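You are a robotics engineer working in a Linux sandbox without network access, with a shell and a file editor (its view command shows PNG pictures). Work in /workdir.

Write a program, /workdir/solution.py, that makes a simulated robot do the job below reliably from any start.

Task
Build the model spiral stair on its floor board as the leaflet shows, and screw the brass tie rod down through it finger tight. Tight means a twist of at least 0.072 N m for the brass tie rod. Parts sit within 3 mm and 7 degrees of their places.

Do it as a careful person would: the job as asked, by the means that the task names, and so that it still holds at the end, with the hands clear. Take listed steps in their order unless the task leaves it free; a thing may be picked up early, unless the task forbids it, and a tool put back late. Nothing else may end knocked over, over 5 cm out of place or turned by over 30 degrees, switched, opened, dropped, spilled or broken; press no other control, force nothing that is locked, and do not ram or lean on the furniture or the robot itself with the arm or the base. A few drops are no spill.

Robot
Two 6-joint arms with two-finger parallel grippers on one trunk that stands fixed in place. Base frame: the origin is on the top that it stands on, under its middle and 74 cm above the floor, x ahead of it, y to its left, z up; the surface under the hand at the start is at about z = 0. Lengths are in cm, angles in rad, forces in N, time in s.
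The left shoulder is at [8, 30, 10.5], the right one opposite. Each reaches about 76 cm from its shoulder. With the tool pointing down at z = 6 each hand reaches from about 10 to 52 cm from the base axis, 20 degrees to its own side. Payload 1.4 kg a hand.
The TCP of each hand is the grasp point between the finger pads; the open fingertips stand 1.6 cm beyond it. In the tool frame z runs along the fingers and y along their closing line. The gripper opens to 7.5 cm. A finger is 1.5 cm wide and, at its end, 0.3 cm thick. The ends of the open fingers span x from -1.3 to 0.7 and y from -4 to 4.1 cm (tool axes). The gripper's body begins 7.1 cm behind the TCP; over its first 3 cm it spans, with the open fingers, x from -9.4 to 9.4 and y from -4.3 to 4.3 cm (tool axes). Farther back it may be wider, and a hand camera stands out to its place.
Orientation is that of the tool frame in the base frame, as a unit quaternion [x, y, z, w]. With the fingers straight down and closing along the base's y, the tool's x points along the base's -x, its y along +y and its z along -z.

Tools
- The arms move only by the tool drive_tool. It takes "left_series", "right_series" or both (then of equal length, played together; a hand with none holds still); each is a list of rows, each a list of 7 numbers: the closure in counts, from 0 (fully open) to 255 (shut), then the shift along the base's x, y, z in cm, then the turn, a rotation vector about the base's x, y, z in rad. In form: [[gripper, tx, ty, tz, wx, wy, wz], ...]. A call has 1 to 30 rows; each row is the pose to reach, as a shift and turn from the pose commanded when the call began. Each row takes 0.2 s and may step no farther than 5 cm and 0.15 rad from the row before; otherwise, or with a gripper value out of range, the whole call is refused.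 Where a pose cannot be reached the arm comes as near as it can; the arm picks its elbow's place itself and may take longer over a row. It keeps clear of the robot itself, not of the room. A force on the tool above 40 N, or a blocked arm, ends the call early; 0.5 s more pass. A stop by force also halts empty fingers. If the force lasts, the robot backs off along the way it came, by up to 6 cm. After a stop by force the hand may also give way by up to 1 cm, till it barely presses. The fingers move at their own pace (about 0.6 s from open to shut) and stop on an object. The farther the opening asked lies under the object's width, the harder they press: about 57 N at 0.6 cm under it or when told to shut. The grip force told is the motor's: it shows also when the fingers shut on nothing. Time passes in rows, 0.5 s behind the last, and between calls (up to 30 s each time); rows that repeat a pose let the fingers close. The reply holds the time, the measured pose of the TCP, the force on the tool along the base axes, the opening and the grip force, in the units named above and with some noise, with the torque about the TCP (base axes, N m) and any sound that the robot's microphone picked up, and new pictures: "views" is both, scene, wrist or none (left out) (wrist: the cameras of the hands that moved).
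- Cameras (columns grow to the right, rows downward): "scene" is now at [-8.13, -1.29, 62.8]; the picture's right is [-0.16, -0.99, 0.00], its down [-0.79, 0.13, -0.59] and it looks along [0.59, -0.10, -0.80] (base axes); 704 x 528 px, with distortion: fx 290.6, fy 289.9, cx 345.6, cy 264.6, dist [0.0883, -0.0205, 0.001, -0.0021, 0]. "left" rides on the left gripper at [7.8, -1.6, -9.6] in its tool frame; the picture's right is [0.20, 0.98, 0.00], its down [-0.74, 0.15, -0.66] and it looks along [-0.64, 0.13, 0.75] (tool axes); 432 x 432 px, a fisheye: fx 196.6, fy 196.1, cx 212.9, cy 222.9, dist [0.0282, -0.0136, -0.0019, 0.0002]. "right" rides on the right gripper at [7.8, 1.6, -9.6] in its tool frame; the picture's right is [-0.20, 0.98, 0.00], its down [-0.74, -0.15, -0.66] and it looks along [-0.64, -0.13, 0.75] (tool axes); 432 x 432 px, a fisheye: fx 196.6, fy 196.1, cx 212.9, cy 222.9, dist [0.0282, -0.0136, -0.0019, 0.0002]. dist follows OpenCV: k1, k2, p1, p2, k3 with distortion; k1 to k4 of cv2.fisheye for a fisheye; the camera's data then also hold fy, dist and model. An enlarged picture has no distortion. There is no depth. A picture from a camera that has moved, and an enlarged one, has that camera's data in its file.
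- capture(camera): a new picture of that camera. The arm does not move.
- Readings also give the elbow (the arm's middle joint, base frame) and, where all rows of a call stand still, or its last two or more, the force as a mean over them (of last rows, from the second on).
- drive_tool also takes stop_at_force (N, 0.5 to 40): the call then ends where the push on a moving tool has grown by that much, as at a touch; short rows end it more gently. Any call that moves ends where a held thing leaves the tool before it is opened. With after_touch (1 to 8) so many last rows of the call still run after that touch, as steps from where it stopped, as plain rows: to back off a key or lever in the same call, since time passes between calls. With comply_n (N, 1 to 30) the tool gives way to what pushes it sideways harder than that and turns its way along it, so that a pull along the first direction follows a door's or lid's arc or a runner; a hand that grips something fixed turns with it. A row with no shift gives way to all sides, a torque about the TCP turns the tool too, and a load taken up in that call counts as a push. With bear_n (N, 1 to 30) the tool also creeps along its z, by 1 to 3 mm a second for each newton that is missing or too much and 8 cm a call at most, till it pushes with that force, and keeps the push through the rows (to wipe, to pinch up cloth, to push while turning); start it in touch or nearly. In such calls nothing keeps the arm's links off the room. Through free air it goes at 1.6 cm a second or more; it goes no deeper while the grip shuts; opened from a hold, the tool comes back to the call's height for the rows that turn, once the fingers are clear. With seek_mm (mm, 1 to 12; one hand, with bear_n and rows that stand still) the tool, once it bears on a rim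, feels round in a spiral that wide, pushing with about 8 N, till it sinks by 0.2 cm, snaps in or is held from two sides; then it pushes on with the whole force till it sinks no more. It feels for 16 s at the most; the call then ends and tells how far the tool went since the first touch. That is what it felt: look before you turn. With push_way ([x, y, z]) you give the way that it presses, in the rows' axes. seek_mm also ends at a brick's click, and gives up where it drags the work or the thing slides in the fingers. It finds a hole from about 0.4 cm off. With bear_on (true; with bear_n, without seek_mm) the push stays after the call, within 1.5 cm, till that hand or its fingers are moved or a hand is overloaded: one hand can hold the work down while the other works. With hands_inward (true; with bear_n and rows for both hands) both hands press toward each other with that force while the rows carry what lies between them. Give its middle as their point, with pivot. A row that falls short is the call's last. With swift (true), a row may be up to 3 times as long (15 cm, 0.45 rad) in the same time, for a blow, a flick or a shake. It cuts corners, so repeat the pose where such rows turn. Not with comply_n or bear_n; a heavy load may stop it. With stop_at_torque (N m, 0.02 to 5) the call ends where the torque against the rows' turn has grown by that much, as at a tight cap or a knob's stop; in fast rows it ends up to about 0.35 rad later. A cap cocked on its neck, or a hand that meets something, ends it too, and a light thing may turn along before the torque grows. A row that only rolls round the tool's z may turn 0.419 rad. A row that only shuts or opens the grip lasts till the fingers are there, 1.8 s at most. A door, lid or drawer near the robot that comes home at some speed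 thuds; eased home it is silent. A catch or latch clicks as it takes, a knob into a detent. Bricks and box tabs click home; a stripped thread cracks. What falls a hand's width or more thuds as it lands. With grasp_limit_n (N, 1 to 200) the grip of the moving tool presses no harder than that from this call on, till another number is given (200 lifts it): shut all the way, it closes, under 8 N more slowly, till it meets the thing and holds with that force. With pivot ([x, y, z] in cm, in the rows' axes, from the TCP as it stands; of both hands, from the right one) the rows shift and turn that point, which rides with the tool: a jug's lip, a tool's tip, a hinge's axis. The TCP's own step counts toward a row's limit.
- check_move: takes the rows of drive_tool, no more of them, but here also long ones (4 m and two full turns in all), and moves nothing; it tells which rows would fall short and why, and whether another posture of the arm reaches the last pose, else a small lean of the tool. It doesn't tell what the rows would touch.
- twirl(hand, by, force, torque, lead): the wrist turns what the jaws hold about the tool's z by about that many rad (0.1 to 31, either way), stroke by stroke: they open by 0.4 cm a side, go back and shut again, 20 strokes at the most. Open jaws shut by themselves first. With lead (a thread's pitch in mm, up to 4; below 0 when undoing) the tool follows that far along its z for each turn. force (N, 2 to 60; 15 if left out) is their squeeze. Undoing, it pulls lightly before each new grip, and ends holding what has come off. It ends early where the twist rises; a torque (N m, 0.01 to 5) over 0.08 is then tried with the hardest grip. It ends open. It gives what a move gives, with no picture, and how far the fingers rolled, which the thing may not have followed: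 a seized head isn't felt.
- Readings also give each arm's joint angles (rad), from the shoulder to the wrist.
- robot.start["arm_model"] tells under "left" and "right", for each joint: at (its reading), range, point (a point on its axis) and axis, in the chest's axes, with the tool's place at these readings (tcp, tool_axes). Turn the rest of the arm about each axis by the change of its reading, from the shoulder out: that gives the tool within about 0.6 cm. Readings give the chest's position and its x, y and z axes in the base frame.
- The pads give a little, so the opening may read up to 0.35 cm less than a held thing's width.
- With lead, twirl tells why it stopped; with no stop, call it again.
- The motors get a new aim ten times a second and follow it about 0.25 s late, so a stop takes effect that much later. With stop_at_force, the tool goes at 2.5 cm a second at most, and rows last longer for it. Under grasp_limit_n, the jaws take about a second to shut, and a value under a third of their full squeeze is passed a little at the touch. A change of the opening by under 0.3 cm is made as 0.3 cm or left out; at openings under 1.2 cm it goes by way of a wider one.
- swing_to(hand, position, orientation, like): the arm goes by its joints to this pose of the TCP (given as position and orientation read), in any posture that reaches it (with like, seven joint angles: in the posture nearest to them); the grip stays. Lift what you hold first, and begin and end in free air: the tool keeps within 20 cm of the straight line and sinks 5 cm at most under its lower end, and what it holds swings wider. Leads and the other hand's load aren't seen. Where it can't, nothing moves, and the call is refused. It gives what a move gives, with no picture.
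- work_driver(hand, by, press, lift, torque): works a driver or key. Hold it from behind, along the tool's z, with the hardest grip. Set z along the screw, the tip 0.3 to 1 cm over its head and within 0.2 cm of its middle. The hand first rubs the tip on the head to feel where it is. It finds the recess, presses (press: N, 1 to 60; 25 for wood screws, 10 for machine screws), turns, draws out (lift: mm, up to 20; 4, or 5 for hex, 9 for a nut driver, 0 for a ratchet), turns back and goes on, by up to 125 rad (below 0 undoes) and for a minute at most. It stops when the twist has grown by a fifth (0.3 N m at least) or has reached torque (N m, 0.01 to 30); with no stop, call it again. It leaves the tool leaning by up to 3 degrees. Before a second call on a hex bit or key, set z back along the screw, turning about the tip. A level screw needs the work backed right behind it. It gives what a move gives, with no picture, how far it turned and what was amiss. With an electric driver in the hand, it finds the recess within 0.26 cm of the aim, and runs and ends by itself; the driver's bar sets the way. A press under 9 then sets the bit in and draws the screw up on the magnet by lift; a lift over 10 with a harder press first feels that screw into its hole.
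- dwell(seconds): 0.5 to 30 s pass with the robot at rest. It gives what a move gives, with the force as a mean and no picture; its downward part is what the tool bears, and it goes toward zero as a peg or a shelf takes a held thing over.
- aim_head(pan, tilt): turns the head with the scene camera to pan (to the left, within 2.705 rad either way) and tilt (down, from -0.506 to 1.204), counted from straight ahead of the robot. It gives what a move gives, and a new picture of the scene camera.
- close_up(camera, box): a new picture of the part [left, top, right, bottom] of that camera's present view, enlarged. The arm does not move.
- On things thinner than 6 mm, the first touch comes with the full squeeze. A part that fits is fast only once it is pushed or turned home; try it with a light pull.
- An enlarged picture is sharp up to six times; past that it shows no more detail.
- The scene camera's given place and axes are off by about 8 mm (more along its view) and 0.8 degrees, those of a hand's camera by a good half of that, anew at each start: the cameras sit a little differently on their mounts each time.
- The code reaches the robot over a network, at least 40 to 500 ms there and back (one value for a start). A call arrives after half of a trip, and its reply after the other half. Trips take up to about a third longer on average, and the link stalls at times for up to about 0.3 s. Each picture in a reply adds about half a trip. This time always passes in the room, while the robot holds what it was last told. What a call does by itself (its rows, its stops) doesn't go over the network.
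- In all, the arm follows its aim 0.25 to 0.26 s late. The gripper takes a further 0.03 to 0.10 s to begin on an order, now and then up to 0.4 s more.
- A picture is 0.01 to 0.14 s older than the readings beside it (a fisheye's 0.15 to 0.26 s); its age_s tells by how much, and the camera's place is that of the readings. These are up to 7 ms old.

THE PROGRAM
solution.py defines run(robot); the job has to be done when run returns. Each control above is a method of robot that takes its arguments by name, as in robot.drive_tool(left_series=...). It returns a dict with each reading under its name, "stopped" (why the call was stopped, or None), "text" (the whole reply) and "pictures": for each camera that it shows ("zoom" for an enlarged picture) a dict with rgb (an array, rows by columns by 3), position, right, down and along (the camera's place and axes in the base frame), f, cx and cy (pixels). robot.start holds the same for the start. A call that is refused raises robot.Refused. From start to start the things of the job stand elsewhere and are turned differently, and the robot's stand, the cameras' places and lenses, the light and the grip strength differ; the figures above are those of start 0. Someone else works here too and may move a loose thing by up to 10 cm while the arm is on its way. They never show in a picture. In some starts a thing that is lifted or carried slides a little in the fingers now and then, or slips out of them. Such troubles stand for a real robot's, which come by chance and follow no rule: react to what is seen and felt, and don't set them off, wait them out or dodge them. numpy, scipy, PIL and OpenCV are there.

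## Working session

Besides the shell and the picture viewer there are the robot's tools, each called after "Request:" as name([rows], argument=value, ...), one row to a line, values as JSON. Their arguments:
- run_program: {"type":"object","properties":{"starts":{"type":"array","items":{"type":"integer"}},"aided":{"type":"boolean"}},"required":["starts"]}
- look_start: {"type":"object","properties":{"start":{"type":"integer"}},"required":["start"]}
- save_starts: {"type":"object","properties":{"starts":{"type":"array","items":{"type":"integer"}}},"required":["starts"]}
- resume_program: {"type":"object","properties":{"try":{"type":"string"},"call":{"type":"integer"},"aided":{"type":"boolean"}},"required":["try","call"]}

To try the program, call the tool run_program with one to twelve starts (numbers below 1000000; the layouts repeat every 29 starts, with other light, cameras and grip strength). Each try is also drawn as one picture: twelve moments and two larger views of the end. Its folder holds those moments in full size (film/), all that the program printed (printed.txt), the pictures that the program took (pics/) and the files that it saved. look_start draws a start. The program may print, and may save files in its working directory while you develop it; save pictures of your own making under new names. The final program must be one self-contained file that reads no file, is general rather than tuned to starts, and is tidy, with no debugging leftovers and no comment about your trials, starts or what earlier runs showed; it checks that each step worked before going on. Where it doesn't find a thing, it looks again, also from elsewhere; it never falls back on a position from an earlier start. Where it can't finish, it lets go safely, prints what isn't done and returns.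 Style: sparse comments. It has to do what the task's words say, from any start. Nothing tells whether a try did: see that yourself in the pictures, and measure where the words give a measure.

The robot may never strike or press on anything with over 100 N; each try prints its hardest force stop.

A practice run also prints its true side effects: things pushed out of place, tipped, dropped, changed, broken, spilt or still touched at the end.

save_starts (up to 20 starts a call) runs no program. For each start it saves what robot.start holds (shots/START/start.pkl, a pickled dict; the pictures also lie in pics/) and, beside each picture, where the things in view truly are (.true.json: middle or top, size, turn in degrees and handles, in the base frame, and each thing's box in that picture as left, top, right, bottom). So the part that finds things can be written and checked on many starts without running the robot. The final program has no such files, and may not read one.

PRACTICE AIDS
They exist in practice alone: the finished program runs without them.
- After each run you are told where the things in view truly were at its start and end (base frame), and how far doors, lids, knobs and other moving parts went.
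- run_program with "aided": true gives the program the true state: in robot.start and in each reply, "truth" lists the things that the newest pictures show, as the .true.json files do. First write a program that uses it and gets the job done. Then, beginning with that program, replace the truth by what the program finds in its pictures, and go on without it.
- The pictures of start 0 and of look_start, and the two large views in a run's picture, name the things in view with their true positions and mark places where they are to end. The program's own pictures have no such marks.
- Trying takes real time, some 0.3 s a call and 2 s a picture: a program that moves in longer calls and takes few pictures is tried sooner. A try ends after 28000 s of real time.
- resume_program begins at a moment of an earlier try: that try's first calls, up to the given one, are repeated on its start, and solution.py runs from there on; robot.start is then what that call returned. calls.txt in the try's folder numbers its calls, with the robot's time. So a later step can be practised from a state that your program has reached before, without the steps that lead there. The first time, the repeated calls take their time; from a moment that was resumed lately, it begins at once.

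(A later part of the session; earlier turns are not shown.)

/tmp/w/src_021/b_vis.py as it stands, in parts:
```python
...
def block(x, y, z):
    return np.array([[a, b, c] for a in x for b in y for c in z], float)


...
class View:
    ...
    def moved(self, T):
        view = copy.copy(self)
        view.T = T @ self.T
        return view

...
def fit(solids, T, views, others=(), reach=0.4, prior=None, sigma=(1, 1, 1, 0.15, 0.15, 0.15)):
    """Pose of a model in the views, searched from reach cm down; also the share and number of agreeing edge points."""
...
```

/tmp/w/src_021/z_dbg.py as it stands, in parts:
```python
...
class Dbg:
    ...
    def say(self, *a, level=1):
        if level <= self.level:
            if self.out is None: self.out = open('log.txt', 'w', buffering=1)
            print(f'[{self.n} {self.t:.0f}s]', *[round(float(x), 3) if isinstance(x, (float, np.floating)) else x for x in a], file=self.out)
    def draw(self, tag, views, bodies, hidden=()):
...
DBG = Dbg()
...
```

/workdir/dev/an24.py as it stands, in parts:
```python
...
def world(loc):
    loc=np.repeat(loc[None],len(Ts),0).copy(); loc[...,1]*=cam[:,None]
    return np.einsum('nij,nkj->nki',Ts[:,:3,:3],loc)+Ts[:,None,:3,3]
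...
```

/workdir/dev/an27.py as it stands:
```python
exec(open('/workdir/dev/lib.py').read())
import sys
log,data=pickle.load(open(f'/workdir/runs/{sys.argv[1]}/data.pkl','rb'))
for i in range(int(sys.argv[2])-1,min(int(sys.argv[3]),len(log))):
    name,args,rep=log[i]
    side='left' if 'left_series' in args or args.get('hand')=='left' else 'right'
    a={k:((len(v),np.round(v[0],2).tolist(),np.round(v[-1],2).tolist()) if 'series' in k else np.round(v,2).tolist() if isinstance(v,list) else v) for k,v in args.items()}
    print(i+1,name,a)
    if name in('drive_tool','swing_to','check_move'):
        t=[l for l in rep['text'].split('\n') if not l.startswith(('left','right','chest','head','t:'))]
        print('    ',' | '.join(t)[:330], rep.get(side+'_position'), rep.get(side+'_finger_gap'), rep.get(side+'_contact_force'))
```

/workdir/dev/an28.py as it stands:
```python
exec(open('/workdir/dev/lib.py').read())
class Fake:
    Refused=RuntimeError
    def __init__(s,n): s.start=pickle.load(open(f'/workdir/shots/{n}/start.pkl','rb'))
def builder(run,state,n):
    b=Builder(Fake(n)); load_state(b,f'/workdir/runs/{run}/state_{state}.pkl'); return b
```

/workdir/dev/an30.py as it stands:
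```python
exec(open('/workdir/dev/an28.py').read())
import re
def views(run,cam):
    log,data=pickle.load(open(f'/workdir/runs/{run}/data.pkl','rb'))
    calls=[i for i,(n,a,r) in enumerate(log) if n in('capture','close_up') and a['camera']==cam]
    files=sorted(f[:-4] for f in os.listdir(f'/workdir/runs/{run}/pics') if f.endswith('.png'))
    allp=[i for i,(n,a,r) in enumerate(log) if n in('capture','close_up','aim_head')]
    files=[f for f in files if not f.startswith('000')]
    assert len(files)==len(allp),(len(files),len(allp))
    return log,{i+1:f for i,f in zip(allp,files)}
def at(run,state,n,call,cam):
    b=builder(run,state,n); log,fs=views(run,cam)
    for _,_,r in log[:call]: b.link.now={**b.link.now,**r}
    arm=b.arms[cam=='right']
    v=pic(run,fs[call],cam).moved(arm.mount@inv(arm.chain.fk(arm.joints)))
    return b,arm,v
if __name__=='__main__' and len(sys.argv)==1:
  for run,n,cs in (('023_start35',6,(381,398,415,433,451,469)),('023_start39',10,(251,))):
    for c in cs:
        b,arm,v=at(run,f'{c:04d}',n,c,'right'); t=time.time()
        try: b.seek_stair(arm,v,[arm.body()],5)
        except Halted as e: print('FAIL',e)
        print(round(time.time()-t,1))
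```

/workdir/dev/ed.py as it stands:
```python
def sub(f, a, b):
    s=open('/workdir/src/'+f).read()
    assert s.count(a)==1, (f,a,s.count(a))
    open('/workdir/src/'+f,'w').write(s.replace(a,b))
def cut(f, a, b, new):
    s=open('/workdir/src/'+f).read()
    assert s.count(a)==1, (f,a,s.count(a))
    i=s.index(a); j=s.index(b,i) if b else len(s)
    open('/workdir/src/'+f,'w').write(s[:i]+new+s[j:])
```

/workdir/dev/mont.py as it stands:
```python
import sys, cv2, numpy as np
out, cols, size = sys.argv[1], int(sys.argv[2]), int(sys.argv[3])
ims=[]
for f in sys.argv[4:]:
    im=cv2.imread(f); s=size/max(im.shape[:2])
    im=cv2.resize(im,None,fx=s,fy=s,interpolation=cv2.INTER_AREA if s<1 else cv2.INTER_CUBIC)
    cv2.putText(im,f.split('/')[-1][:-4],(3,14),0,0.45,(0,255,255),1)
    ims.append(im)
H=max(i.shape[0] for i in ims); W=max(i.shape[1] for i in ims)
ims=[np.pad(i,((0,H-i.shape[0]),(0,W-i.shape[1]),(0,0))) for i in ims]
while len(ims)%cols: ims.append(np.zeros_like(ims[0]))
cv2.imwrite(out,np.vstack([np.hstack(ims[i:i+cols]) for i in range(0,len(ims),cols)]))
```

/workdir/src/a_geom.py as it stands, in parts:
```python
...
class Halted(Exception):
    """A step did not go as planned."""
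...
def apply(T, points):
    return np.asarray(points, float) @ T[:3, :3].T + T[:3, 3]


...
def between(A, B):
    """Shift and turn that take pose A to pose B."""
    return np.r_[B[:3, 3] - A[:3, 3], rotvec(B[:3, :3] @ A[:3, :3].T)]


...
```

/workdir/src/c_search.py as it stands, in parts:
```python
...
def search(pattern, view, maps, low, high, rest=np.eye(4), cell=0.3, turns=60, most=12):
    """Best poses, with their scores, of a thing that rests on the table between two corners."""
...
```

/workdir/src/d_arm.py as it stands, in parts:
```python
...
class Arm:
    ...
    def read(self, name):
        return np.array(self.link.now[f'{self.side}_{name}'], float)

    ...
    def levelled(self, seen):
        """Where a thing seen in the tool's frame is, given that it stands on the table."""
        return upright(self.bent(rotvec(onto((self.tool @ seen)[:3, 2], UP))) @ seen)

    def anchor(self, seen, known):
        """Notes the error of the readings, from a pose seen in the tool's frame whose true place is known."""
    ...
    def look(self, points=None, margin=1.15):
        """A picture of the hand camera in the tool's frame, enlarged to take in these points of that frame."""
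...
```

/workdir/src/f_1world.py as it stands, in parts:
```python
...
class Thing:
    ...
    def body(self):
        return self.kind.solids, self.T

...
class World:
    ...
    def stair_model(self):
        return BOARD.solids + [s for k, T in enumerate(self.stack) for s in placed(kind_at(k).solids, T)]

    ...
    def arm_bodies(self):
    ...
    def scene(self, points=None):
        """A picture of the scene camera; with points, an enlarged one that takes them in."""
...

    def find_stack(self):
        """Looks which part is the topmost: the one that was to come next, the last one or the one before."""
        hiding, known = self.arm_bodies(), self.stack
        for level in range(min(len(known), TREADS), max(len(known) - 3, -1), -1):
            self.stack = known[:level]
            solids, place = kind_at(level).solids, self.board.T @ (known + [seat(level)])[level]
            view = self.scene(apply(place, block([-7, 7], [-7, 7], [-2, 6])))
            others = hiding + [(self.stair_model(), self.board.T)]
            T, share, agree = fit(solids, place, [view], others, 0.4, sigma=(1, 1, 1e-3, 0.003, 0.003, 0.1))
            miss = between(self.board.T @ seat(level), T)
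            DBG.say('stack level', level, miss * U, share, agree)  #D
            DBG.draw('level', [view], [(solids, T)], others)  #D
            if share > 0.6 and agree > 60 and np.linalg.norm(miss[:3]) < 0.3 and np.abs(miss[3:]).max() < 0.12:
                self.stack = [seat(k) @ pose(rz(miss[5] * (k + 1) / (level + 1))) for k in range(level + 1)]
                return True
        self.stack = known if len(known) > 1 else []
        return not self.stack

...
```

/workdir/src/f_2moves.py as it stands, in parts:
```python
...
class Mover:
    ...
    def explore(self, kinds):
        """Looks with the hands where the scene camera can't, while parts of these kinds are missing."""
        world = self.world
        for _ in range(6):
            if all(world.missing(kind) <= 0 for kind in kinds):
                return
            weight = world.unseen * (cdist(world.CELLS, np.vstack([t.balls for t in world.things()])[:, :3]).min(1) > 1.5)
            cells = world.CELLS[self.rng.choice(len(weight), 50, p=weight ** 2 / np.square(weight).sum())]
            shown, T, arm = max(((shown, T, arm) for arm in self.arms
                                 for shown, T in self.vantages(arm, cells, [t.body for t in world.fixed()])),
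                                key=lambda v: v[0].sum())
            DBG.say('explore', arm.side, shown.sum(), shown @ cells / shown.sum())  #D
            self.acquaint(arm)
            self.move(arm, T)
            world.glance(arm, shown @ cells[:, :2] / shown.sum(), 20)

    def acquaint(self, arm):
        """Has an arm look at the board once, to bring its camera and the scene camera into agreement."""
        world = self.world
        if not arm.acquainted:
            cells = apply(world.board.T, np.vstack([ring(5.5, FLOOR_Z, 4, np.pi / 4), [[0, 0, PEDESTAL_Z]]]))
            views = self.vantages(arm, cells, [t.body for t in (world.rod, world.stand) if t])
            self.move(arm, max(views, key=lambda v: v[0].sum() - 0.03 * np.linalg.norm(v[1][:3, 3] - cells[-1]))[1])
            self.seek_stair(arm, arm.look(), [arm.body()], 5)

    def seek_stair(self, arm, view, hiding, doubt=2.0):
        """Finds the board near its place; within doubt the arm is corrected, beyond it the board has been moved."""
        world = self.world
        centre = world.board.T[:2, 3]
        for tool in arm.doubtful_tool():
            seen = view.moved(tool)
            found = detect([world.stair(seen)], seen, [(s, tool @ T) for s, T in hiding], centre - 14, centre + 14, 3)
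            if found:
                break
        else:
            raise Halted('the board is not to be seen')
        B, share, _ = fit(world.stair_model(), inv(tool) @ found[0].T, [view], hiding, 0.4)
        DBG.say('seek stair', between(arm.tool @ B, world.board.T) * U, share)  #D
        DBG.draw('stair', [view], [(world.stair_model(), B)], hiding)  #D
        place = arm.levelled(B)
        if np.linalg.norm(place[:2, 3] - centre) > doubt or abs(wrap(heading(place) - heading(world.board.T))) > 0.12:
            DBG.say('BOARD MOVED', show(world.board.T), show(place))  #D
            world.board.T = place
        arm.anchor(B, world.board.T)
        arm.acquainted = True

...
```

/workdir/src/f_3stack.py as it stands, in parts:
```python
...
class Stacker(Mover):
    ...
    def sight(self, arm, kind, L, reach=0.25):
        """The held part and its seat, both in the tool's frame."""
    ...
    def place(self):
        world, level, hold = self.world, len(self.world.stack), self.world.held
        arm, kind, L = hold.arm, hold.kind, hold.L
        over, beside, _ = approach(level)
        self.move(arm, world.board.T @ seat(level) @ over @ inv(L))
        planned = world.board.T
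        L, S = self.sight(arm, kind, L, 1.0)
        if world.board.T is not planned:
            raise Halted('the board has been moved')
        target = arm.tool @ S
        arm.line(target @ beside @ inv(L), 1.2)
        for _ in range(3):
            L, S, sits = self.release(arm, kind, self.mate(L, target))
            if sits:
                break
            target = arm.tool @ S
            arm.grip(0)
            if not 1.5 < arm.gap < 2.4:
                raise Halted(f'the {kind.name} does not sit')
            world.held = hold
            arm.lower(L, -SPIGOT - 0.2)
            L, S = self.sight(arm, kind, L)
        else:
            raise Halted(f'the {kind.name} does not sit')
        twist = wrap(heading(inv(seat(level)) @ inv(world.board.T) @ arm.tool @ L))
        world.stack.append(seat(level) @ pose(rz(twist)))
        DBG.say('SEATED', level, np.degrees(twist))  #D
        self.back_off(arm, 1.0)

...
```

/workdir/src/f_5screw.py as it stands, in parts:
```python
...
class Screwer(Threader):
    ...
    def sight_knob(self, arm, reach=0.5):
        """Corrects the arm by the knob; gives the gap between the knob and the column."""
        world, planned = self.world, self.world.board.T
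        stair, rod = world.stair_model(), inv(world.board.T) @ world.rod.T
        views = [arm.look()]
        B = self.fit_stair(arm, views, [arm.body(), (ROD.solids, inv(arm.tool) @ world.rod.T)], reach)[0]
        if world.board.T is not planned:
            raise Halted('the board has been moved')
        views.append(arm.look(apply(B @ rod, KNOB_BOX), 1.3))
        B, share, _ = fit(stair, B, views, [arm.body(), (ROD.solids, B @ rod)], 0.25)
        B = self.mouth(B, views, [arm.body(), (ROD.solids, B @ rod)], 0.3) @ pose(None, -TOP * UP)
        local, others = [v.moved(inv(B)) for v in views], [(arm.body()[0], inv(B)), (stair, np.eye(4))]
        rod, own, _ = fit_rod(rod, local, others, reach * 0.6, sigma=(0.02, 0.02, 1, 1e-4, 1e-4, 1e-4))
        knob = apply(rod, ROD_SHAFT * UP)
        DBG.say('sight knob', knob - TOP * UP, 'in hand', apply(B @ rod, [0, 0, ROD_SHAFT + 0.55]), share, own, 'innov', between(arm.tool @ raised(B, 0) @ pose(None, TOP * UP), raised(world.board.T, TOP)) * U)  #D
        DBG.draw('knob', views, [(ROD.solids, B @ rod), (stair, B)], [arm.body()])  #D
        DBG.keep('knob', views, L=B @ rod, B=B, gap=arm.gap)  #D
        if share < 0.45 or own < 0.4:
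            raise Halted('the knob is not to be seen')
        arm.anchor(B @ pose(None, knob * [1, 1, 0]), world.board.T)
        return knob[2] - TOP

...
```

```bash
cd /workdir; cat > /tmp/w/e1.py <<'E'
exec(open('/workdir/dev/ed.py').read())
cut('f_2moves.py','''        place = arm.levelled(B)''','''        arm.anchor(B, world.board.T)
        arm.acquainted''','''        if np.linalg.norm(between(arm.levelled(B), world.board.T) * [1, 1, 0, 0, 0, 15]) > 1.5 and not world.board_in_place():
            raise Halted('the board has been moved')
''')
sub('f_2moves.py','''    def seek_stair(self, arm, view, hiding, doubt=2.0):
        """Finds the board near its place; within doubt the arm is corrected, beyond it the board has been moved."""''','''    def seek_stair(self, arm, view, hiding):
        """Searches a hand camera's picture for the board, and corrects the arm by it."""''')
sub('f_2moves.py','''arm.look(), [arm.body()], 5)''','''arm.look(), [arm.body()])''')
sub('f_1world.py','''    def find_stack(self):''','''    def board_in_place(self):
        view = self.scene(apply(self.board.T, block([-10, 10], [-10, 10], [0, 8])))
        T, share, agree = fit(self.stair_model(), self.board.T, [view], self.arm_bodies(), 0.5)
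        DBG.say('board in place', between(self.board.T, T) * U, share, agree)  #D
        return share > 0.5 and agree > 60 and np.linalg.norm(between(self.board.T, T) * [1, 1, 0, 0, 0, 15]) < 0.8

    def find_stack(self):''')
sub('f_3stack.py','''        planned = world.board.T
        L, S = self.sight(arm, kind, L, 1.0)
        if world.board.T is not planned:
            raise Halted('the board has been moved')
''','''        L, S = self.sight(arm, kind, L, 1.0)
''')
sub('f_5screw.py','''        world, planned = self.world, self.world.board.T
''','''        world = self.world
''')
sub('f_5screw.py','''        if world.board.T is not planned:
            raise Halted('the board has been moved')
''','')
E
python3 /tmp/w/e1.py; grep -h "floor board \[" runs/023_start39/log.txt | cut -c1-100; python3 - <<'E'
import sys; sys.argv=['a','b']
exec(open('/workdir/dev/an30.py').read())
b,arm,v=at('023_start39','0251',10,251,'right')
DBG.draw('t',[v.moved(arm.tool)],[(b.world.stair_model(),b.world.board.T)],[(arm.body()[0],arm.tool)])
E
```

```text
[15 18s] floor board [ 21.9   11.29  -0.6  -85.85  -0.55   0.19] 1.75
[255 337s] floor board [ 21.89  11.28   0.03 -85.85  -0.52   0.24] 1.292
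[658 807s] floor board [ 21.83  11.26   0.1  -85.82  -0.3    0.21] 1.352
```

View /tmp/w/d0000_t.jpg

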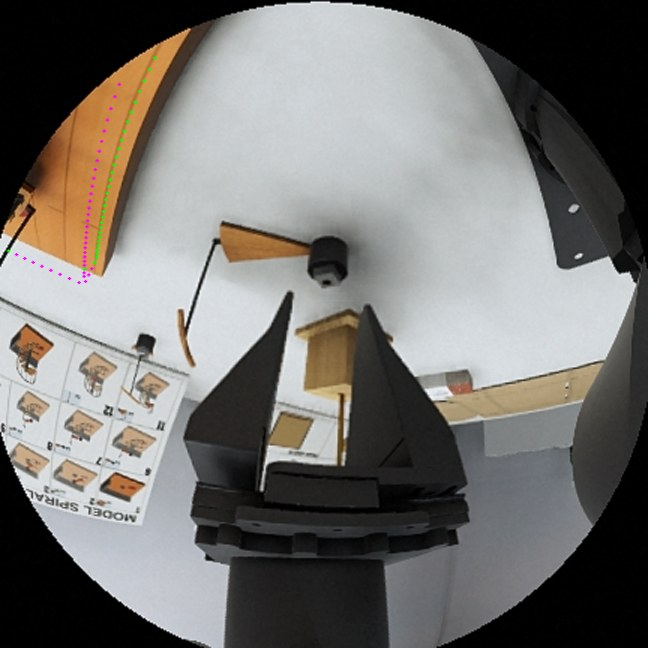

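```bash
cd /workdir; sed -i "s|files=sorted(f\[:-4\] for f in os.listdir(f'/workdir/runs/{run}/pics') if f.endswith('.png'))|files=sorted((f[:-4] for f in os.listdir(f'/workdir/runs/{run}/pics') if f.endswith('.png')),key=lambda f:int(f.split('_')[0]))|" dev/an30.py; sed -i "s/,\[arm.body()\],5)/,[arm.body()])/; s/    for c in cs:/    for c in cs:\n        World.board_in_place=lambda s:print('check') or True/" dev/an30.py; python3 dev/an30.py | grep -v detect; grep -h -B14 "SETBACK" runs/023_start{29,32,34,39}/log.txt | grep -v "settle\|pulse\|detect\|top\|lower" | cut -c1-190 | head -70
```

```text
[0 0s] seek stair [-12.48 -31.56 -17.32  -4.03   3.4    1.43] 0.886
0.5
[0 0s] seek stair [-14.68 -24.83 -16.55  -2.82   3.95   0.93] 0.888
0.5
[0 0s] seek stair [-16.35 -22.89  -9.4   -2.42   4.36   0.91] 0.861
0.5
[0 0s] seek stair [ -5.   -33.66 -18.17  -4.38   2.81   0.99] 0.904
0.6
[0 0s] seek stair [ -6.58 -34.64 -18.27  -4.51   2.98   1.22] 0.91
1.4
[0 0s] seek stair [ -6.04 -35.52 -18.29  -4.41   2.3    1.06] 0.9
1.7
[0 0s] seek stair [  6.86 -31.7  -13.48  -3.33   0.47   1.29] 0.938
check
0.4
[116 152s] sight: part in seat [-1.56 -0.34  6.93 -0.07  1.36  0.08] 0.891 0.964 innov [ 0.35  0.15 -0.54 -0.05  0.08  0.01] F [-1.4  1.7 -1. ]
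[120 157s] sight: part in seat [-1.65 -0.39  5.59 -0.12  0.7   0.04] 0.892 0.964 innov [-0.62 -0.4   0.35  0.05 -0.11 -0.05] F [-1.4  1.1  0.1]
[121 160s] SETBACK the tread will not go onto its seat mate:1712 < place:1738 < advance:2175 < work:2201
--
[235 311s] sight: part in seat [-1.35 -0.49  8.91 -0.01  1.11 -0.89] 0.901 0.955 innov [-0.04 -0.04 -0.07  0.   -0.02  0.  ] F [ 0.9  0.  -0.9]
[239 316s] sight: part in seat [-0.65 -0.68  4.58 -0.05  0.28 -0.77] 0.898 0.955 innov [-0.45 -0.3   0.4  -0.01 -0.02 -0.04] F [-3.3  3.1 -0.4]
[240 319s] SETBACK the tread will not go onto its seat mate:1712 < place:1738 < advance:2175 < work:2201
--
[120 150s] sight: part in seat [-1.16 -0.78  9.23  0.41  1.33  0.04] 0.902 0.935 innov [ 0.58  0.4  -0.1  -0.   -0.04  0.08] F [ 1.1 -1.2 -0.2]
[125 156s] sight: part in seat [-0.84 -1.01  5.48  0.44  0.8   0.19] 0.883 0.953 innov [-0.02  0.28 -0.06  0.02 -0.01  0.02] F [ 0.2 -0.7  0.3]
[126 159s] SETBACK the tread will not go onto its seat mate:1712 < place:1738 < advance:2175 < work:2201
--
[213 266s] sight: part in seat [-1.18  0.12  8.28  0.26  1.47 -0.08] 0.897 0.942 innov [-0.14 -0.16  0.07 -0.01 -0.01 -0.05] F [0.5 0.  0.3]
[218 272s] sight: part in seat [-0.2  -0.29  4.6   0.19  0.92  0.09] 0.897 0.966 innov [ 0.92  0.4  -0.03 -0.03 -0.1   0.1 ] F [-1.8  3.4 -1.1]
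[219 274s] SETBACK the tread will not go onto its seat mate:1712 < place:1738 < advance:2175 < work:2201
--
[105 130s] sight: part in seat [ 1.52 -0.06  5.43 -0.12 -0.18  0.78] 0.921 0.92 innov [ 0.3   0.33  0.14 -0.06  0.01  0.04] F [ 0.1 -0.2  1.4]
[110 136s] sight: part in seat [-1.09  0.38  7.5   0.05  0.61  0.69] 0.924 0.897 innov [-0.35 -0.48 -0.23  0.07  0.06 -0.04] F [ 0.7  0.4 -0.6]
[116 144s] sight: part in seat [-0.45 -0.09  2.59  0.03  0.06  1.15] 0.919 0.878 innov [ 0.6   0.42  0.17 -0.03  0.02  0.09] F [0.7 0.6 1.2]
[117 147s] SETBACK the tread will not go onto its seat mate:1712 < place:1738 < advance:2175 < work:2201
--
[198 244s] sight: part in seat [-1.64 -0.39  9.26  0.18  1.47  0.16] 0.916 0.891 innov [ 0.44  0.5  -0.63  0.01  0.03  0.1 ] F [ 0.2 -0.7 -0.5]
[202 248s] sight: part in seat [-1.01 -0.41  4.52  0.13  0.82  0.47] 0.912 0.875 innov [ 0.16 -0.19  0.45 -0.03  0.07  0.03] F [ 1.2 -0.5  0.2]
[203 251s] SETBACK the tread will not go onto its seat mate:1712 < place:1738 < advance:2175 < work:2201
--
[593 801s] sight: part in seat [-1.03  0.29  9.79 -0.16 -0.68  0.1 ] 0.885 0.839 innov [-0.27 -0.51  1.27 -0.23  0.09  0.13] F [-0.5  0.5 -0.9]
[597 805s] sight: part in seat [ 0.69 -0.35 -0.02  0.02  0.74 -0.65] 0.915 0.83 innov [ 0.16  0.67  0.09  0.1  -0.3   0.25] F [ 0.8 -0.2  0.1]
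[600 808s] sight: part in seat [ 0.22 -0.15  0.04 -0.49  0.01 -0.09] 0.933 0.838 innov [-0.09 -0.21  0.1  -0.18  0.27 -0.2 ] F [-0.1  1.3  0.5]
[600 808s] SEATED 9 -0.489
[601 811s] STATE 0601
[601 811s] rod plan 17.803 right tilt 0.9 yaw 50.0
[601 811s] route right 2 [[19.0, -6.0, 30.0], [20.0, 16.0, 21.0]]
[604 816s] SETBACK the tie rod is gone take_rod:1842 < advance:2166 < work:2201
--
[242 312s] sight: part in seat [-0.19  0.23  0.91 -0.26 -0.17  1.52] 0.829 0.885 innov [ 0.27  0.46  0.35  0.2  -0.15  0.54] F [-0.5  0.8 -1. ]
[245 314s] sight: part in seat [-0.04  0.07  0.04 -0.94 -0.18  0.22] 0.832 0.888 innov [-0.08 -0.13 -0.31 -0.1   0.12 -0.37] F [-0.5 -0.3 -0.6]
[245 314s] SEATED 5 -0.938
[246 317s] STATE 0246
[246 317s] plan [(6, 2, 4.9), (7, 1, 5.3), (8, 0, 4.3), (9, 3, 30.0)]
[246 317s] CHOSE right tread [ 25.57 -12.06   0.   -54.89   0.     0.  ] grasp yaw 168.0 tilt 0.42 False
[246 317s] route left 1 [[22.0, 53.0, 25.0]]
[248 324s] route right 1 [[26.0, 6.0, 18.0]]
[251 330s] SETBACK the board is not to be seen seek_stair:1440 < acquaint:1432 < pick:1571 < step:1773 < advance:2164 < work:2201
--
[638 783s] sight: part in seat [ 0.34 -0.59  8.26  0.29 -0.38  0.69] 0.887 0.802 innov [ 0.05 -0.15 -0.21 -0.05 -0.07 -0.06] F [ 0.1 -1.  -1.3]
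[642 787s] sight: part in seat [ 2.81 -2.14  1.38  0.55  2.02 -0.36] 0.87 0.8 innov [ 0.53  0.41  0.27  0.35 -0.09  0.45] F [-1.   0.7 -0.6]
[645 789s] sight: part in seat [ 2.08 -1.48 -0.65 -0.36  0.51 -0.44] 0.907 0.817 innov [-0.32  0.15 -0.42  0.15  0.34 -0.11] F [ 0.2  0.  -0.3]
[648 792s] sight: part in seat [ 2.34 -1.62 -0.77 -0.43  0.52 -0.54] 0.904 0.807 innov [ 0.13  0.05 -0.11  0.11 -0.04 -0.06] F [-0.5  0.5  1.1]
[653 798s] sight: part in seat [ 1.2  -1.33  7.37 -0.45 -1.59  0.34] 0.899 0.808 innov [-0.03 -0.2   0.08 -0.1  -0.   -0.13] F [-0.5 -0.9 -1.3]
[653 798s] SETBACK the landing does not sit place:1749 < advance:2175 < work:2201
```

```bash
cd /workdir; for r in 29 34; do echo == $r; grep "sight: part\|SEATED\|SETBACK\|CHOSE\|in hand" runs/023_start$r/log.txt | awk -F'[[ ]' '$2<=270' | sed 's/innov.*F/F/; s/sight: part in seat//' | cut -c1-130 | head -48; done
```

```text
== 29
[23 18s] CHOSE left tread [ 38.07   7.9    0.   165.04   0.     0.  ] grasp yaw -168.0 tilt 0.42 False
[40 51s] in hand [ 0.03 -0.65 -0.07  0.26 -0.29  0.97] 0.934 1.85
[44 56s]  [ 0.93 14.   64.33 -0.55 -0.58 -0.46] 0.921 0.901 F [-2.3  5.2 -2.6]
[52 67s]  [-0.12 -0.98  8.23 -0.22  1.82  1.66] 0.872 0.965 F [-0.1  0.5  0.1]
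[58 75s]  [-0.23  1.01  9.62  0.28  1.22 -0.59] 0.895 0.962 F [-0.2  1.3 -1.1]
[63 82s]  [ 0.12  0.09  4.46  0.26  0.67 -0.09] 0.889 0.968 F [-1.4  3.5 -1.3]
[71 93s]  [-0.11  0.31  6.78 -0.3   0.82 -0.17] 0.886 0.958 F [-0.2  1.  -1.4]
[75 98s]  [-0.1  -0.02  4.11 -0.34  0.9   0.12] 0.878 0.966 F [-2.   1.9  0.1]
[83 109s]  [-1.1  -0.61  7.57 -0.04  1.49  0.15] 0.891 0.965 F [ 0.1 -0.1 -0.4]
[87 114s]  [-0.53 -0.43  4.52 -0.13  0.74  0.16] 0.874 0.966 F [-2.5  2.   1. ]
[95 125s]  [-0.63  0.13  6.99 -0.56  0.92 -0.02] 0.889 0.963 F [-0.9  0.2 -1. ]
[99 130s]  [-0.16 -0.07  3.86 -0.59  0.56  0.16] 0.889 0.966 F [-0.9  3.5  0.1]
[104 136s]  [ 0.95  0.63  8.03 -0.65  0.7  -0.3 ] 0.882 0.963 F [ 0.6 -0.1  0.6]
[108 141s]  [ 1.39  0.46  5.48 -0.65  0.45 -0.08] 0.894 0.967 F [-0.6  0.5  2. ]
[116 152s]  [-1.56 -0.34  6.93 -0.07  1.36  0.08] 0.891 0.964 F [-1.4  1.7 -1. ]
[120 157s]  [-1.65 -0.39  5.59 -0.12  0.7   0.04] 0.892 0.964 F [-1.4  1.1  0.1]
[121 160s] SETBACK the tread will not go onto its seat mate:1712 < place:1738 < advance:2175 < work:2201
[137 171s] in hand [-1.6   1.28  0.38 -0.29 -0.12  0.12] 0.881 1.88
[141 185s]  [ 0.63 19.55 63.92 -0.29  0.24 -0.66] 0.943 0.897 F [-2.2  0.9 -0.7]
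[150 199s]  [-1.4  -1.2   7.33 -0.46  1.13 -0.14] 0.889 0.961 F [ 1.3 -0.7  0.6]
[157 208s]  [-0.37  0.2   7.37 -0.28  0.78 -0.61] 0.882 0.955 F [-0.2  0.6 -0.2]
[161 213s]  [-0.08 -0.04  4.2  -0.4   0.82 -0.28] 0.882 0.96 F [-0.7  1.3 -0.5]
[168 223s]  [ 0.25  0.64  7.47 -0.4   1.07 -0.67] 0.892 0.958 F [ 0.9 -0.4 -0.4]
[172 228s]  [ 0.47  0.38  4.83 -0.41  0.83 -0.48] 0.885 0.963 F [-1.7  2.7 -0.1]
[180 239s]  [-3.14  0.68  7.76 -0.08  1.88 -0.6 ] 0.883 0.961 F [-0.5  1.1 -0.9]
[187 248s]  [-0.8   0.32  7.7  -0.16  1.34 -0.59] 0.895 0.957 F [ 0.2  0.5 -0.2]
[191 253s]  [-0.16 -0.1   3.12 -0.23  0.81 -0.26] 0.888 0.969 F [-2.1  3.3 -1.5]
[197 261s]  [-0.49  0.2   7.32 -0.64  1.22 -0.49] 0.89 0.956 F [-0.7  0.2 -0.9]
[201 266s]  [-0.11 -0.02  4.52 -0.67  0.92 -0.31] 0.877 0.963 F [-1.7  2.8 -1.4]
[209 277s]  [ 0.63 -0.54  9.08  0.59  1.21 -0.52] 0.876 0.952 F [-0.5  1.  -0.4]
[216 286s]  [ 0.85  0.97  8.89 -0.39  1.01 -0.77] 0.889 0.959 F [ 0.2  0.2 -0.1]
[220 291s]  [ 1.28  0.79  5.48 -0.43  0.91 -0.44] 0.89 0.966 F [-0.7  2.7 -0.6]
[228 302s]  [-2.47 -0.11  9.15 -0.17  1.35 -1.  ] 0.893 0.958 F [-0.4 -0.3  0. ]
[235 311s]  [-1.35 -0.49  8.91 -0.01  1.11 -0.89] 0.901 0.955 F [ 0.9  0.  -0.9]
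[239 316s]  [-0.65 -0.68  4.58 -0.05  0.28 -0.77] 0.898 0.955 F [-3.3  3.1 -0.4]
[240 319s] SETBACK the tread will not go onto its seat mate:1712 < place:1738 < advance:2175 < work:2201
[258 344s] in hand [-0.01  0.48  0.05  0.05  0.02  0.11] 0.935 1.85
[263 354s] CHOSE left tread [ 38.07   7.9    0.   165.04   0.     0.  ] grasp yaw -168.0 tilt 0.42 False
== 34
[23 19s] CHOSE left tread [  25.4    10.44    0.   -153.93    0.      0.  ] grasp yaw 180.0 tilt 0.42 False
[40 52s] in hand [ 3.5   1.1  -1.35 -2.72 -0.05 -5.85] 0.957 1.91
[44 56s]  [ 2.45 15.34 61.17  0.23 -0.47  0.01] 0.906 0.992 F [-1.   3.9 -1.4]
[52 68s]  [ 0.42 -0.25  7.57  0.13  0.45  1.19] 0.906 0.914 F [-0.2  1.2 -0.9]
[56 72s]  [ 0.74 -0.47  5.45  0.17  0.2   1.39] 0.918 0.904 F [-0.5  0.2  0.6]
[61 77s]  [ 0.1  -0.26  9.46  0.56  0.14  0.34] 0.901 0.9 F [ 0.1  1.3 -1.4]
[66 83s]  [ 0.34 -0.68  5.1   0.54 -0.29  0.71] 0.916 0.892 F [-0.2  1.7  0.4]
[73 92s]  [-1.23 -0.35  7.76  0.6   0.36  0.58] 0.913 0.894 F [-0.6 -0.7  1.1]
[78 98s]  [-0.91 -0.46  4.44  0.51  0.06  0.82] 0.914 0.883 F [-0.7  1.3 -0.6]
[86 108s]  [-0.56  0.24  8.78  0.06  0.39  0.44] 0.929 0.907 F [-0.6  0.4 -0.2]
[92 116s]  [-0.21 -0.13  4.49  0.08  0.03  0.88] 0.932 0.895 F [0.1 1.1 0.5]
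[97 122s]  [ 1.61  1.17  9.51 -0.31  0.09  0.12] 0.922 0.92 F [ 0.6 -0.1  0.5]
[100 124s]  [ 0.84  0.35  9.47 -0.08  0.21  0.45] 0.92 0.913 F [-0.2  0.1  0. ]
[105 130s]  [ 1.52 -0.06  5.43 -0.12 -0.18  0.78] 0.921 0.92 F [ 0.1 -0.2  1.4]
[110 136s]  [-1.09  0.38  7.5   0.05  0.61  0.69] 0.924 0.897 F [ 0.7  0.4 -0.6]
[116 144s]  [-0.45 -0.09  2.59  0.03  0.06  1.15] 0.919 0.878 F [0.7 0.6 1.2]
[117 147s] SETBACK the tread will not go onto its seat mate:1712 < place:1738 < advance:2175 < work:2201
[133 158s] in hand [ 0.06  2.3  -0.02 -0.08  0.04  0.03] 0.91 1.87
[137 170s]  [-0.06 19.83 64.12 -0.09  0.19 -0.4 ] 0.921 0.992 F [-0.6  0.8 -1.3]
[141 175s]  [ 0.23  0.22  8.45  0.07  0.42 -0.1 ] 0.931 0.897 F [ 0.1  0.5 -0.7]
[146 182s]  [ 0.57 -0.09  5.34  0.06  0.14  0.16] 0.929 0.89 F [ 1.1 -1.6  1.6]
[149 184s]  [ 0.24  0.32  9.33  0.05  0.56 -0.17] 0.929 0.901 F [ 0.4 -1.7  0.5]
[155 192s]  [ 0.75 -0.05  5.33  0.03  0.32  0.18] 0.927 0.891 F [-0.9  2.   0. ]
[159 196s]  [-0.7   0.88  8.72  0.02  0.97 -0.22] 0.938 0.89 F [-0.3 -0.4 -0.4]
[164 202s]  [-0.27  0.32  4.35  0.02  0.51  0.15] 0.922 0.892 F [ 0.  -0.6  1.7]
[167 205s]  [-0.67  0.71  8.48  0.01  0.95 -0.17] 0.938 0.897 F [ 0.6  0.  -0.6]
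[173 213s]  [-0.28  0.31  4.36 -0.01  0.56  0.17] 0.918 0.891 F [ 0.8 -0.7  1.4]
[181 223s]  [ 0.7   0.97  7.91  0.05  0.68 -0.31] 0.936 0.914 F [ 1.3 -1.2  0.7]
[186 229s]  [ 0.98  0.46  8.62 -0.48  0.76 -0.12] 0.944 0.914 F [-0.3 -0.5  0. ]
[190 233s]  [ 1.18  0.22  6.62 -0.42  0.48  0.09] 0.929 0.895 F [ 0.2 -1.3  0.8]
[198 244s]  [-1.64 -0.39  9.26  0.18  1.47  0.16] 0.916 0.891 F [ 0.2 -0.7 -0.5]
[202 248s]  [-1.01 -0.41  4.52  0.13  0.82  0.47] 0.912 0.875 F [ 1.2 -0.5  0.2]
[203 251s] SETBACK the tread will not go onto its seat mate:1712 < place:1738 < advance:2175 < work:2201
[221 273s] in hand [-0.08  1.6  -0.54 -0.01  0.03 -0.03] 0.929 1.87
[226 282s] CHOSE left tread [  25.4    10.44    0.   -153.93    0.      0.  ] grasp yaw 180.0 tilt 0.42 False
[241 303s] in hand [ 0.97  1.09 -0.63 -0.17 -0.13 -0.28] 0.931 1.87
[245 307s]  [-0.1  18.82 59.71 -0.09 -0.16 -0.12] 0.898 0.986 F [ 0.2 -1.3  0.9]
[253 318s]  [0.38 0.32 8.2  0.28 0.51 1.09] 0.915 0.933 F [ 0.   0.6 -0.7]
[257 323s]  [-0.01 -0.15 -0.08  0.38  0.06  1.64] 0.937 0.957 F [ 0.8 -1.6  1.3]
[260 325s]  [ 0.01 -0.01 -0.36  0.3  -0.24 -0.09] 0.922 0.947 F [0.8 0.5 0.7]
[260 325s] SEATED 0 0.302
[262 330s] CHOSE left tread [34.58  4.51  0.   80.15  0.    0.  ] grasp yaw 156.0 tilt 0.42 False
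```

```bash
cd /workdir; cat > dev/stalls.py <<'E'
import re,glob,sys,collections
c=collections.defaultdict(list)
for f in sorted(glob.glob(f'/workdir/runs/{sys.argv[1]}*/log.txt')):
    lv=0;n=[]
    for l in open(f):
        m=re.search(r'part in seat \[([^\]]*)\]',l)
        if m:
            v=[float(x) for x in m.group(1).split()]
            if 2.2<v[2]<6.0: n.append(v[2])
        m=re.search(r'SEATED (\d)',l)
        if m: c[int(m.group(1))].append(len(n)); n=[]
for k in sorted(c): print(k,c[k])
E
python3 dev/stalls.py 023; grep -h -B12 -A3 "SETBACK the tie rod is gone" runs/023_start34/log.txt | grep "detect\|SETB\|rod" | cut -c1-160;  grep -h "rod in its" runs/023_start34/log.txt | cut -c1-120; grep -h -B3 -A6 "STOPPED" runs/023_start11/log.txt | grep -v "settle\|pulse" | cut -c1-200 | head -30
```

```text
0 [0, 14, 0, 1, 12, 0, 11, 0, 0, 0, 0, 0]
1 [0, 3, 1, 0, 0, 0, 0, 0, 0, 0, 0, 0]
2 [0, 0, 2, 0, 0, 2, 0, 0, 4, 0, 0, 5]
3 [0, 0, 0, 1, 0, 0, 0, 0, 0, 0, 0, 0]
4 [0, 0, 0, 0, 0, 0, 0, 0, 0, 0, 0]
5 [0, 0, 1, 0, 2, 0, 0, 1, 0, 0, 0]
6 [0, 0, 0, 0, 0, 0, 0, 0, 1, 0, 0]
7 [0, 0, 0, 0, 0, 1, 0, 0, 0, 0, 0]
8 [0, 0, 0, 0, 0, 0, 0, 0, 0, 0]
9 [0, 0, 0, 0, 0, 0, 0, 1, 0]
[601 811s] rod plan 17.803 right tilt 0.9 yaw 50.0
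[604 816s]    detect rod in its stand 0.663 [26.97 23.24  0.15  4.43 -0.89  0.06] 0.482 94
[604 816s]    detect rod in its stand 0.515 [28.33 24.74 -0.04 89.77 -0.5   0.03] 0.4 73
[604 816s]    detect rod in its stand 0.511 [31.8  28.36 -0.03 89.6  -0.12  0.03] 0.305 49
[604 816s] SETBACK the tie rod is gone take_rod:1842 < advance:2166 < work:2201
[608 824s]    detect floor board 0.739 [25.68 -9.33 -0.08  5.46  0.47  0.43] 0.839 2707
[17 19s]    detect rod in its stand 0.905 [23.42 19.4  -0.16  0.24 -0.57  0.71] 0.714 279
[17 19s] rod in its stand [23.42 19.4  -0.16  0.24 -0.57  0.71] 1.618
[125 158s]    detect rod in its stand 0.887 [  23.45   19.41   -0.23 -179.76   -0.54    0.74] 0.726 270
[125 158s] rod in its stand [  23.45   19.41   -0.23 -179.76   -0.54    0.74] 1.613
[211 262s]    detect rod in its stand 0.886 [23.45 19.41 -0.22  0.24 -0.54  0.74] 0.725 271
[211 262s] rod in its stand [23.45 19.41 -0.22  0.24 -0.54  0.74] 1.61
[604 816s]    detect rod in its stand 0.663 [26.97 23.24  0.15  4.43 -0.89  0.06] 0.482 94
[604 816s]    detect rod in its stand 0.515 [28.33 24.74 -0.04 89.77 -0.5   0.03] 0.4 73
[604 816s]    detect rod in its stand 0.511 [31.8  28.36 -0.03 89.6  -0.12  0.03] 0.305 49
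[611 824s]    detect rod in its stand 0.892 [23.43 19.39 -0.09  0.17 -0.59  0.71] 0.724 268
[611 824s] rod in its stand [23.43 19.39 -0.09  0.17 -0.59  0.71] 1.616
[615 835s]    detect rod in its stand 0.678 [26.77 22.9   0.09 17.21 -0.89  0.02] 0.495 98
[615 835s]    detect rod in its stand 0.613 [24.22 20.28 -0.11 89.76 -0.86 -0.12] 0.811 179
[615 835s]    detect rod in its stand 0.522 [31.52 27.93 -0.1  89.75  0.01 -0.1 ] 0.338 56
[389 489s]    detect landing 0.536 [ 31.83 -35.33   0.06 -16.09   0.43   0.4 ] 0.441 139
[389 489s] glance innovation [-0.22  0.84 -0.33  0.15 -0.15  0.2 ] 1 1
[393 492s] near [ 0.18 -1.02 -0.21 -0.19  0.39 -0.2 ] 0.951
[394 493s] STOPPED stopped in row 4 (right hand): the force on the tool passed its limit at 40 N (the readings are from after the stop); the commanded pose is now the measured one
[395 494s] SETBACK stopped in row 4 (right hand): the force on the tool passed its limit at 40 N (the readings are from after the stop); the commanded pose is now the measured one send:782 < follow:81
[395 494s] STATE 0395
[398 500s] route right 1 [[22.0, -54.0, 26.0]]
[402 503s]    detect floor board 0.808 [32.65 -7.16 -0.15  0.28  0.33  0.6 ] 0.813 2262
[402 503s] floor board [32.65 -7.16 -0.15  0.28  0.33  0.6 ] 1.622
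[403 503s] stack level 8 [ 0.68  1.57  0.   -0.03  0.    2.37] 0.187 60
--
[773 1134s] STOPPED stopped in row 9 (right hand): the torque grew by the amount asked; the commanded pose is now the measured one
[774 1135s] STROKE 39 gap 0.105 grip 1.42 36.2 stopped True M [ 0.    0.07 -0.01] [32.4, -8.1, 11.3, 67.0] [63.0] [32.4, -8.1, 3.2, -89.0]
[778 1138s] sight knob [ 0.02 -0.    0.03] in hand [-0.05  0.    1.19] 0.713 0.787 innov [-0.2  -0.05 -0.78  0.07 -0.01  0.04]
[783 1146s] STOPPED stopped in row 3 (right hand): the torque grew by the amount asked; the commanded pose is now the measured one
[784 1147s] STROKE 12 gap 0.065 grip 1.44 36.4 stopped True M [ 0.    0.13 -0.01] [32.4, -8.1, 11.3, 63.0] [63.0] [32.4, -8.1, 3.2, -89.0]
[786 1150s] STATE 0786
[787 1151s] route right 1 [[21.0, -54.0, 26.0]]
```

```bash
cd /workdir; awk -F'[[ ]' '$2>=625 && $2<=700' runs/023_start39/log.txt | grep -v "detect\|pulse\|settle" | sed 's/innov.*F/F/; s/sight: part in seat//' | cut -c1-150 | head -40; python3 dev/mont.py /tmp/w/m.png 2 900 runs/023_start39/d0645_sight.jpg runs/023_start39/d0653_sight.jpg
```

```text
[625 770s]    top [ 0.41  0.12  0.1  -0.31 -0.   -0.09]
[625 770s]  [-2.5   1.39 10.06 -0.16 -0.45  0.18] 0.896 0.797 F [ 0.6 -1.2  1.2]
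[626 772s]       lower 0.6 [ 0.   27.96  0.    0.    0.    0.  ] got [ 0.63 21.34  0.22 -0.25  1.22  0.52]
[627 774s]       lower 0.541 [ 0.   25.03  0.    0.    0.    0.  ] got [ 1.15 10.25 -7.06 -3.28  0.33  0.37]
[629 774s]    top [ 0.65  0.1  -0.16 -0.34  0.02 -0.08]
[629 774s]  [-0.84  0.79  5.94 -0.16 -0.34  0.16] 0.888 0.798 F [-1.3  0.9  4. ]
[630 777s]       lower -0.306 [ -0.   -13.64  -0.    -0.    -0.    -0.  ] got [ -1.66 -10.45  -0.13   0.11  -1.85  -0.67]
[635 781s]    top [ 0.64  0.12  0.17 -0.41  0.01 -0.06]
[635 781s]  [ 2.3  -0.7   8.27 -0.43 -0.08  0.24] 0.902 0.785 F [ 0.  -0.2 -0.8]
[638 783s]    top [ 0.6   0.11  0.08 -0.45  0.01 -0.06]
[638 783s]  [ 0.34 -0.59  8.26  0.29 -0.38  0.69] 0.887 0.802 F [ 0.1 -1.  -1.3]
[639 786s]       lower 0.6 [ 0.   27.47  0.    0.    0.    0.  ] got [ 1.75 30.76  0.25 -0.13  1.35  1.58]
[640 787s]       lower 0.143 [0.   6.49 0.   0.   0.   0.  ] got [-0.04  2.52  0.12  0.05 -0.15 -0.07]
[642 787s]    top [ 0.52  0.21 -0.21 -0.59 -0.   -0.14]
[642 787s]  [ 2.81 -2.14  1.38  0.55  2.02 -0.36] 0.87 0.8 F [-1.   0.7 -0.6]
[645 789s]    top [ 1.07  0.3  -0.43 -0.8  -0.01 -0.11]
[645 789s]  [ 2.08 -1.48 -0.65 -0.36  0.51 -0.44] 0.907 0.817 F [ 0.2  0.  -0.3]
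[648 792s]    top [ 1.01  0.16 -0.34 -0.88 -0.01 -0.09]
[648 792s]  [ 2.34 -1.62 -0.77 -0.43  0.52 -0.54] 0.904 0.807 F [-0.5  0.5  1.1]
[651 798s]       lower -0.8 [ -0.   -36.87  -0.    -0.    -0.    -0.  ] got [ -2.9  -37.5    0.62  -1.64  -1.19  -1.86]
[653 798s]    top [-0.12  0.24 -0.18 -1.08  0.   -0.15]
[653 798s]  [ 1.2  -1.33  7.37 -0.45 -1.59  0.34] 0.899 0.808 F [-0.5 -0.9 -1.3]
[653 798s] SETBACK the landing does not sit place:1749 < advance:2175 < work:2201
[653 798s] STATE 0653
[654 801s] route left 1 [[22.0, 53.0, 25.0]]
[658 807s] floor board [ 21.83  11.26   0.1  -85.82  -0.3    0.21] 1.352
[659 807s] stack level 9 [-3.1  -0.52 -0.    0.   -0.   -0.1 ] 0.046 31
[660 807s] stack level 8 [-0.7   0.67 -0.   -0.06 -0.01 -0.48] 0.862 308
[661 807s] rod in its stand [26.07 38.3  -0.11 89.51 -1.28  0.52] 1.63
[667 807s] parts []
[669 807s] in hand [ 1.41  3.25 -1.54  0.27  0.25  0.69] 0.881 1.87
[669 807s] route left 1 [[22.0, 13.0, 22.0]]
[673 818s]    top [ 0.74  0.16 -0.55 -0.74  0.17 -0.11]
[673 818s]  [-3.36 12.56 29.81  0.64 -0.06  0.06] 0.888 0.899 F [-0.6  0.6 -1.4]
[680 826s]    top [ 0.33 -0.23 -0.37 -0.51  0.03 -0.01]
[680 826s]  [ 0.35  0.21  7.79  0.2  -0.4   0.51] 0.903 0.85 F [-1.2 -0.3 -1. ]
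[686 833s]    top [ 0.61  0.27 -0.28 -0.73 -0.   -0.11]
[686 833s]  [-2.17  0.45  9.08 -0.21 -1.02  1.07] 0.908 0.839 F [-0.2 -1.3  0.1]
[693 841s]    top [ 0.16 -0.19 -0.3  -0.55  0.02 -0.01]
[693 841s]  [ 0.23 -0.4   8.89 -0.04 -1.04  0.15] 0.904 0.843 F [-0.3  0.1  1.2]
```

```bash
cd /workdir; grep "CHOSE" runs/023_start11/log.txt | tail -4 | cut -c1-150; python3 dev/an27.py 023_start11 390 397 | cut -c1-420; python3 dev/mont.py /tmp/w/m.png 1 1200 runs/023_start11/d0393_near.jpg
```

```text
[386 486s] CHOSE right tread [ 31.81 -35.25   0.   -15.78   0.     0.  ] grasp yaw 24.0 tilt 0.42 False
[411 503s] CHOSE right tread [ 31.56 -35.03   0.   -16.9    0.     0.  ] grasp yaw 24.0 tilt 0.42 False
[453 556s] CHOSE right landing [  49.2  -14.1    0.  -140.8    0.     0. ] grasp yaw -156.0 tilt 0.42 [ 33.65 -37.61   0.    87.38   0.     0.  ]
[478 596s] CHOSE right landing [ 33.65 -37.61   0.    87.38   0.     0.  ] grasp yaw -36.0 tilt 0.42 False
390 check_move {'right_series': (5, [143.0, 0.25, -0.08, -1.67, -0.0, 0.0, -0.0], [143.0, 0.08, -0.05, -8.13, -0.0, 0.0, -0.0])}
     every row is in reach None None None
391 drive_tool {'right_series': (8, [143.0, -0.28, -0.16, -1.96, -0.01, 0.03, -0.02], [143.0, 0.07, -0.05, -5.45, -0.0, 0.0, -0.0])}
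      [30.87, -35.44, 2.83] 3.29 [0.0, 0.2, -2.1]
392 capture {'camera': 'right'}
393 close_up {'camera': 'right', 'box': [174, 155, 256, 236]}
394 drive_tool {'right_series': (5, [143.0, -0.62, 0.22, -2.72, 0.02, 0.02, 0.01], [143.0, -0.04, 0.09, -2.49, 0.0, -0.01, 0.0])}
     stops so far: 1, the hardest at 40 N | stopped in row 4 (right hand): the force on the tool passed its limit at 40 N (the readings are from after the stop); the commanded pose is now the measured one [30.37, -35.25, 1.1] 3.29 [-2.4, 1.3, 4.0]
395 swing_to {'hand': 'right', 'position': [30.37, -35.27, 1.1], 'like': [-0.27, -0.08, 0.0, 2.36, 0.58, 1.41, -0.25], 'orientation': [-0.0, 0.99, 0.04, 0.16]}
     stops so far: 1, the hardest at 40 N [30.37, -35.24, 1.1] 3.29 [-0.6, 0.5, 1.5]
396 drive_tool {'right_series': (7, [143.0, 0.32, -0.08, 1.38, -0.01, -0.02, -0.0], [143.0, -0.0, -0.0, 3.0, -0.0, 0.0, -0.0])}
     stops so far: 1, the hardest at 40 N [30.26, -35.3, 4.07] 3.29 [0.3, -0.8, 0.5]
397 drive_tool {'right_series': (7, [143.0, 0.03, -0.41, 1.35, -0.03, -0.02, -0.0], [143.0, -0.1, -0.07, 2.98, -0.01, -0.0, -0.0])}
     stops so far: 1, the hardest at 40 N [30.15, -35.42, 7.18] 3.29 [-3.1, -0.3, -0.9]
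```

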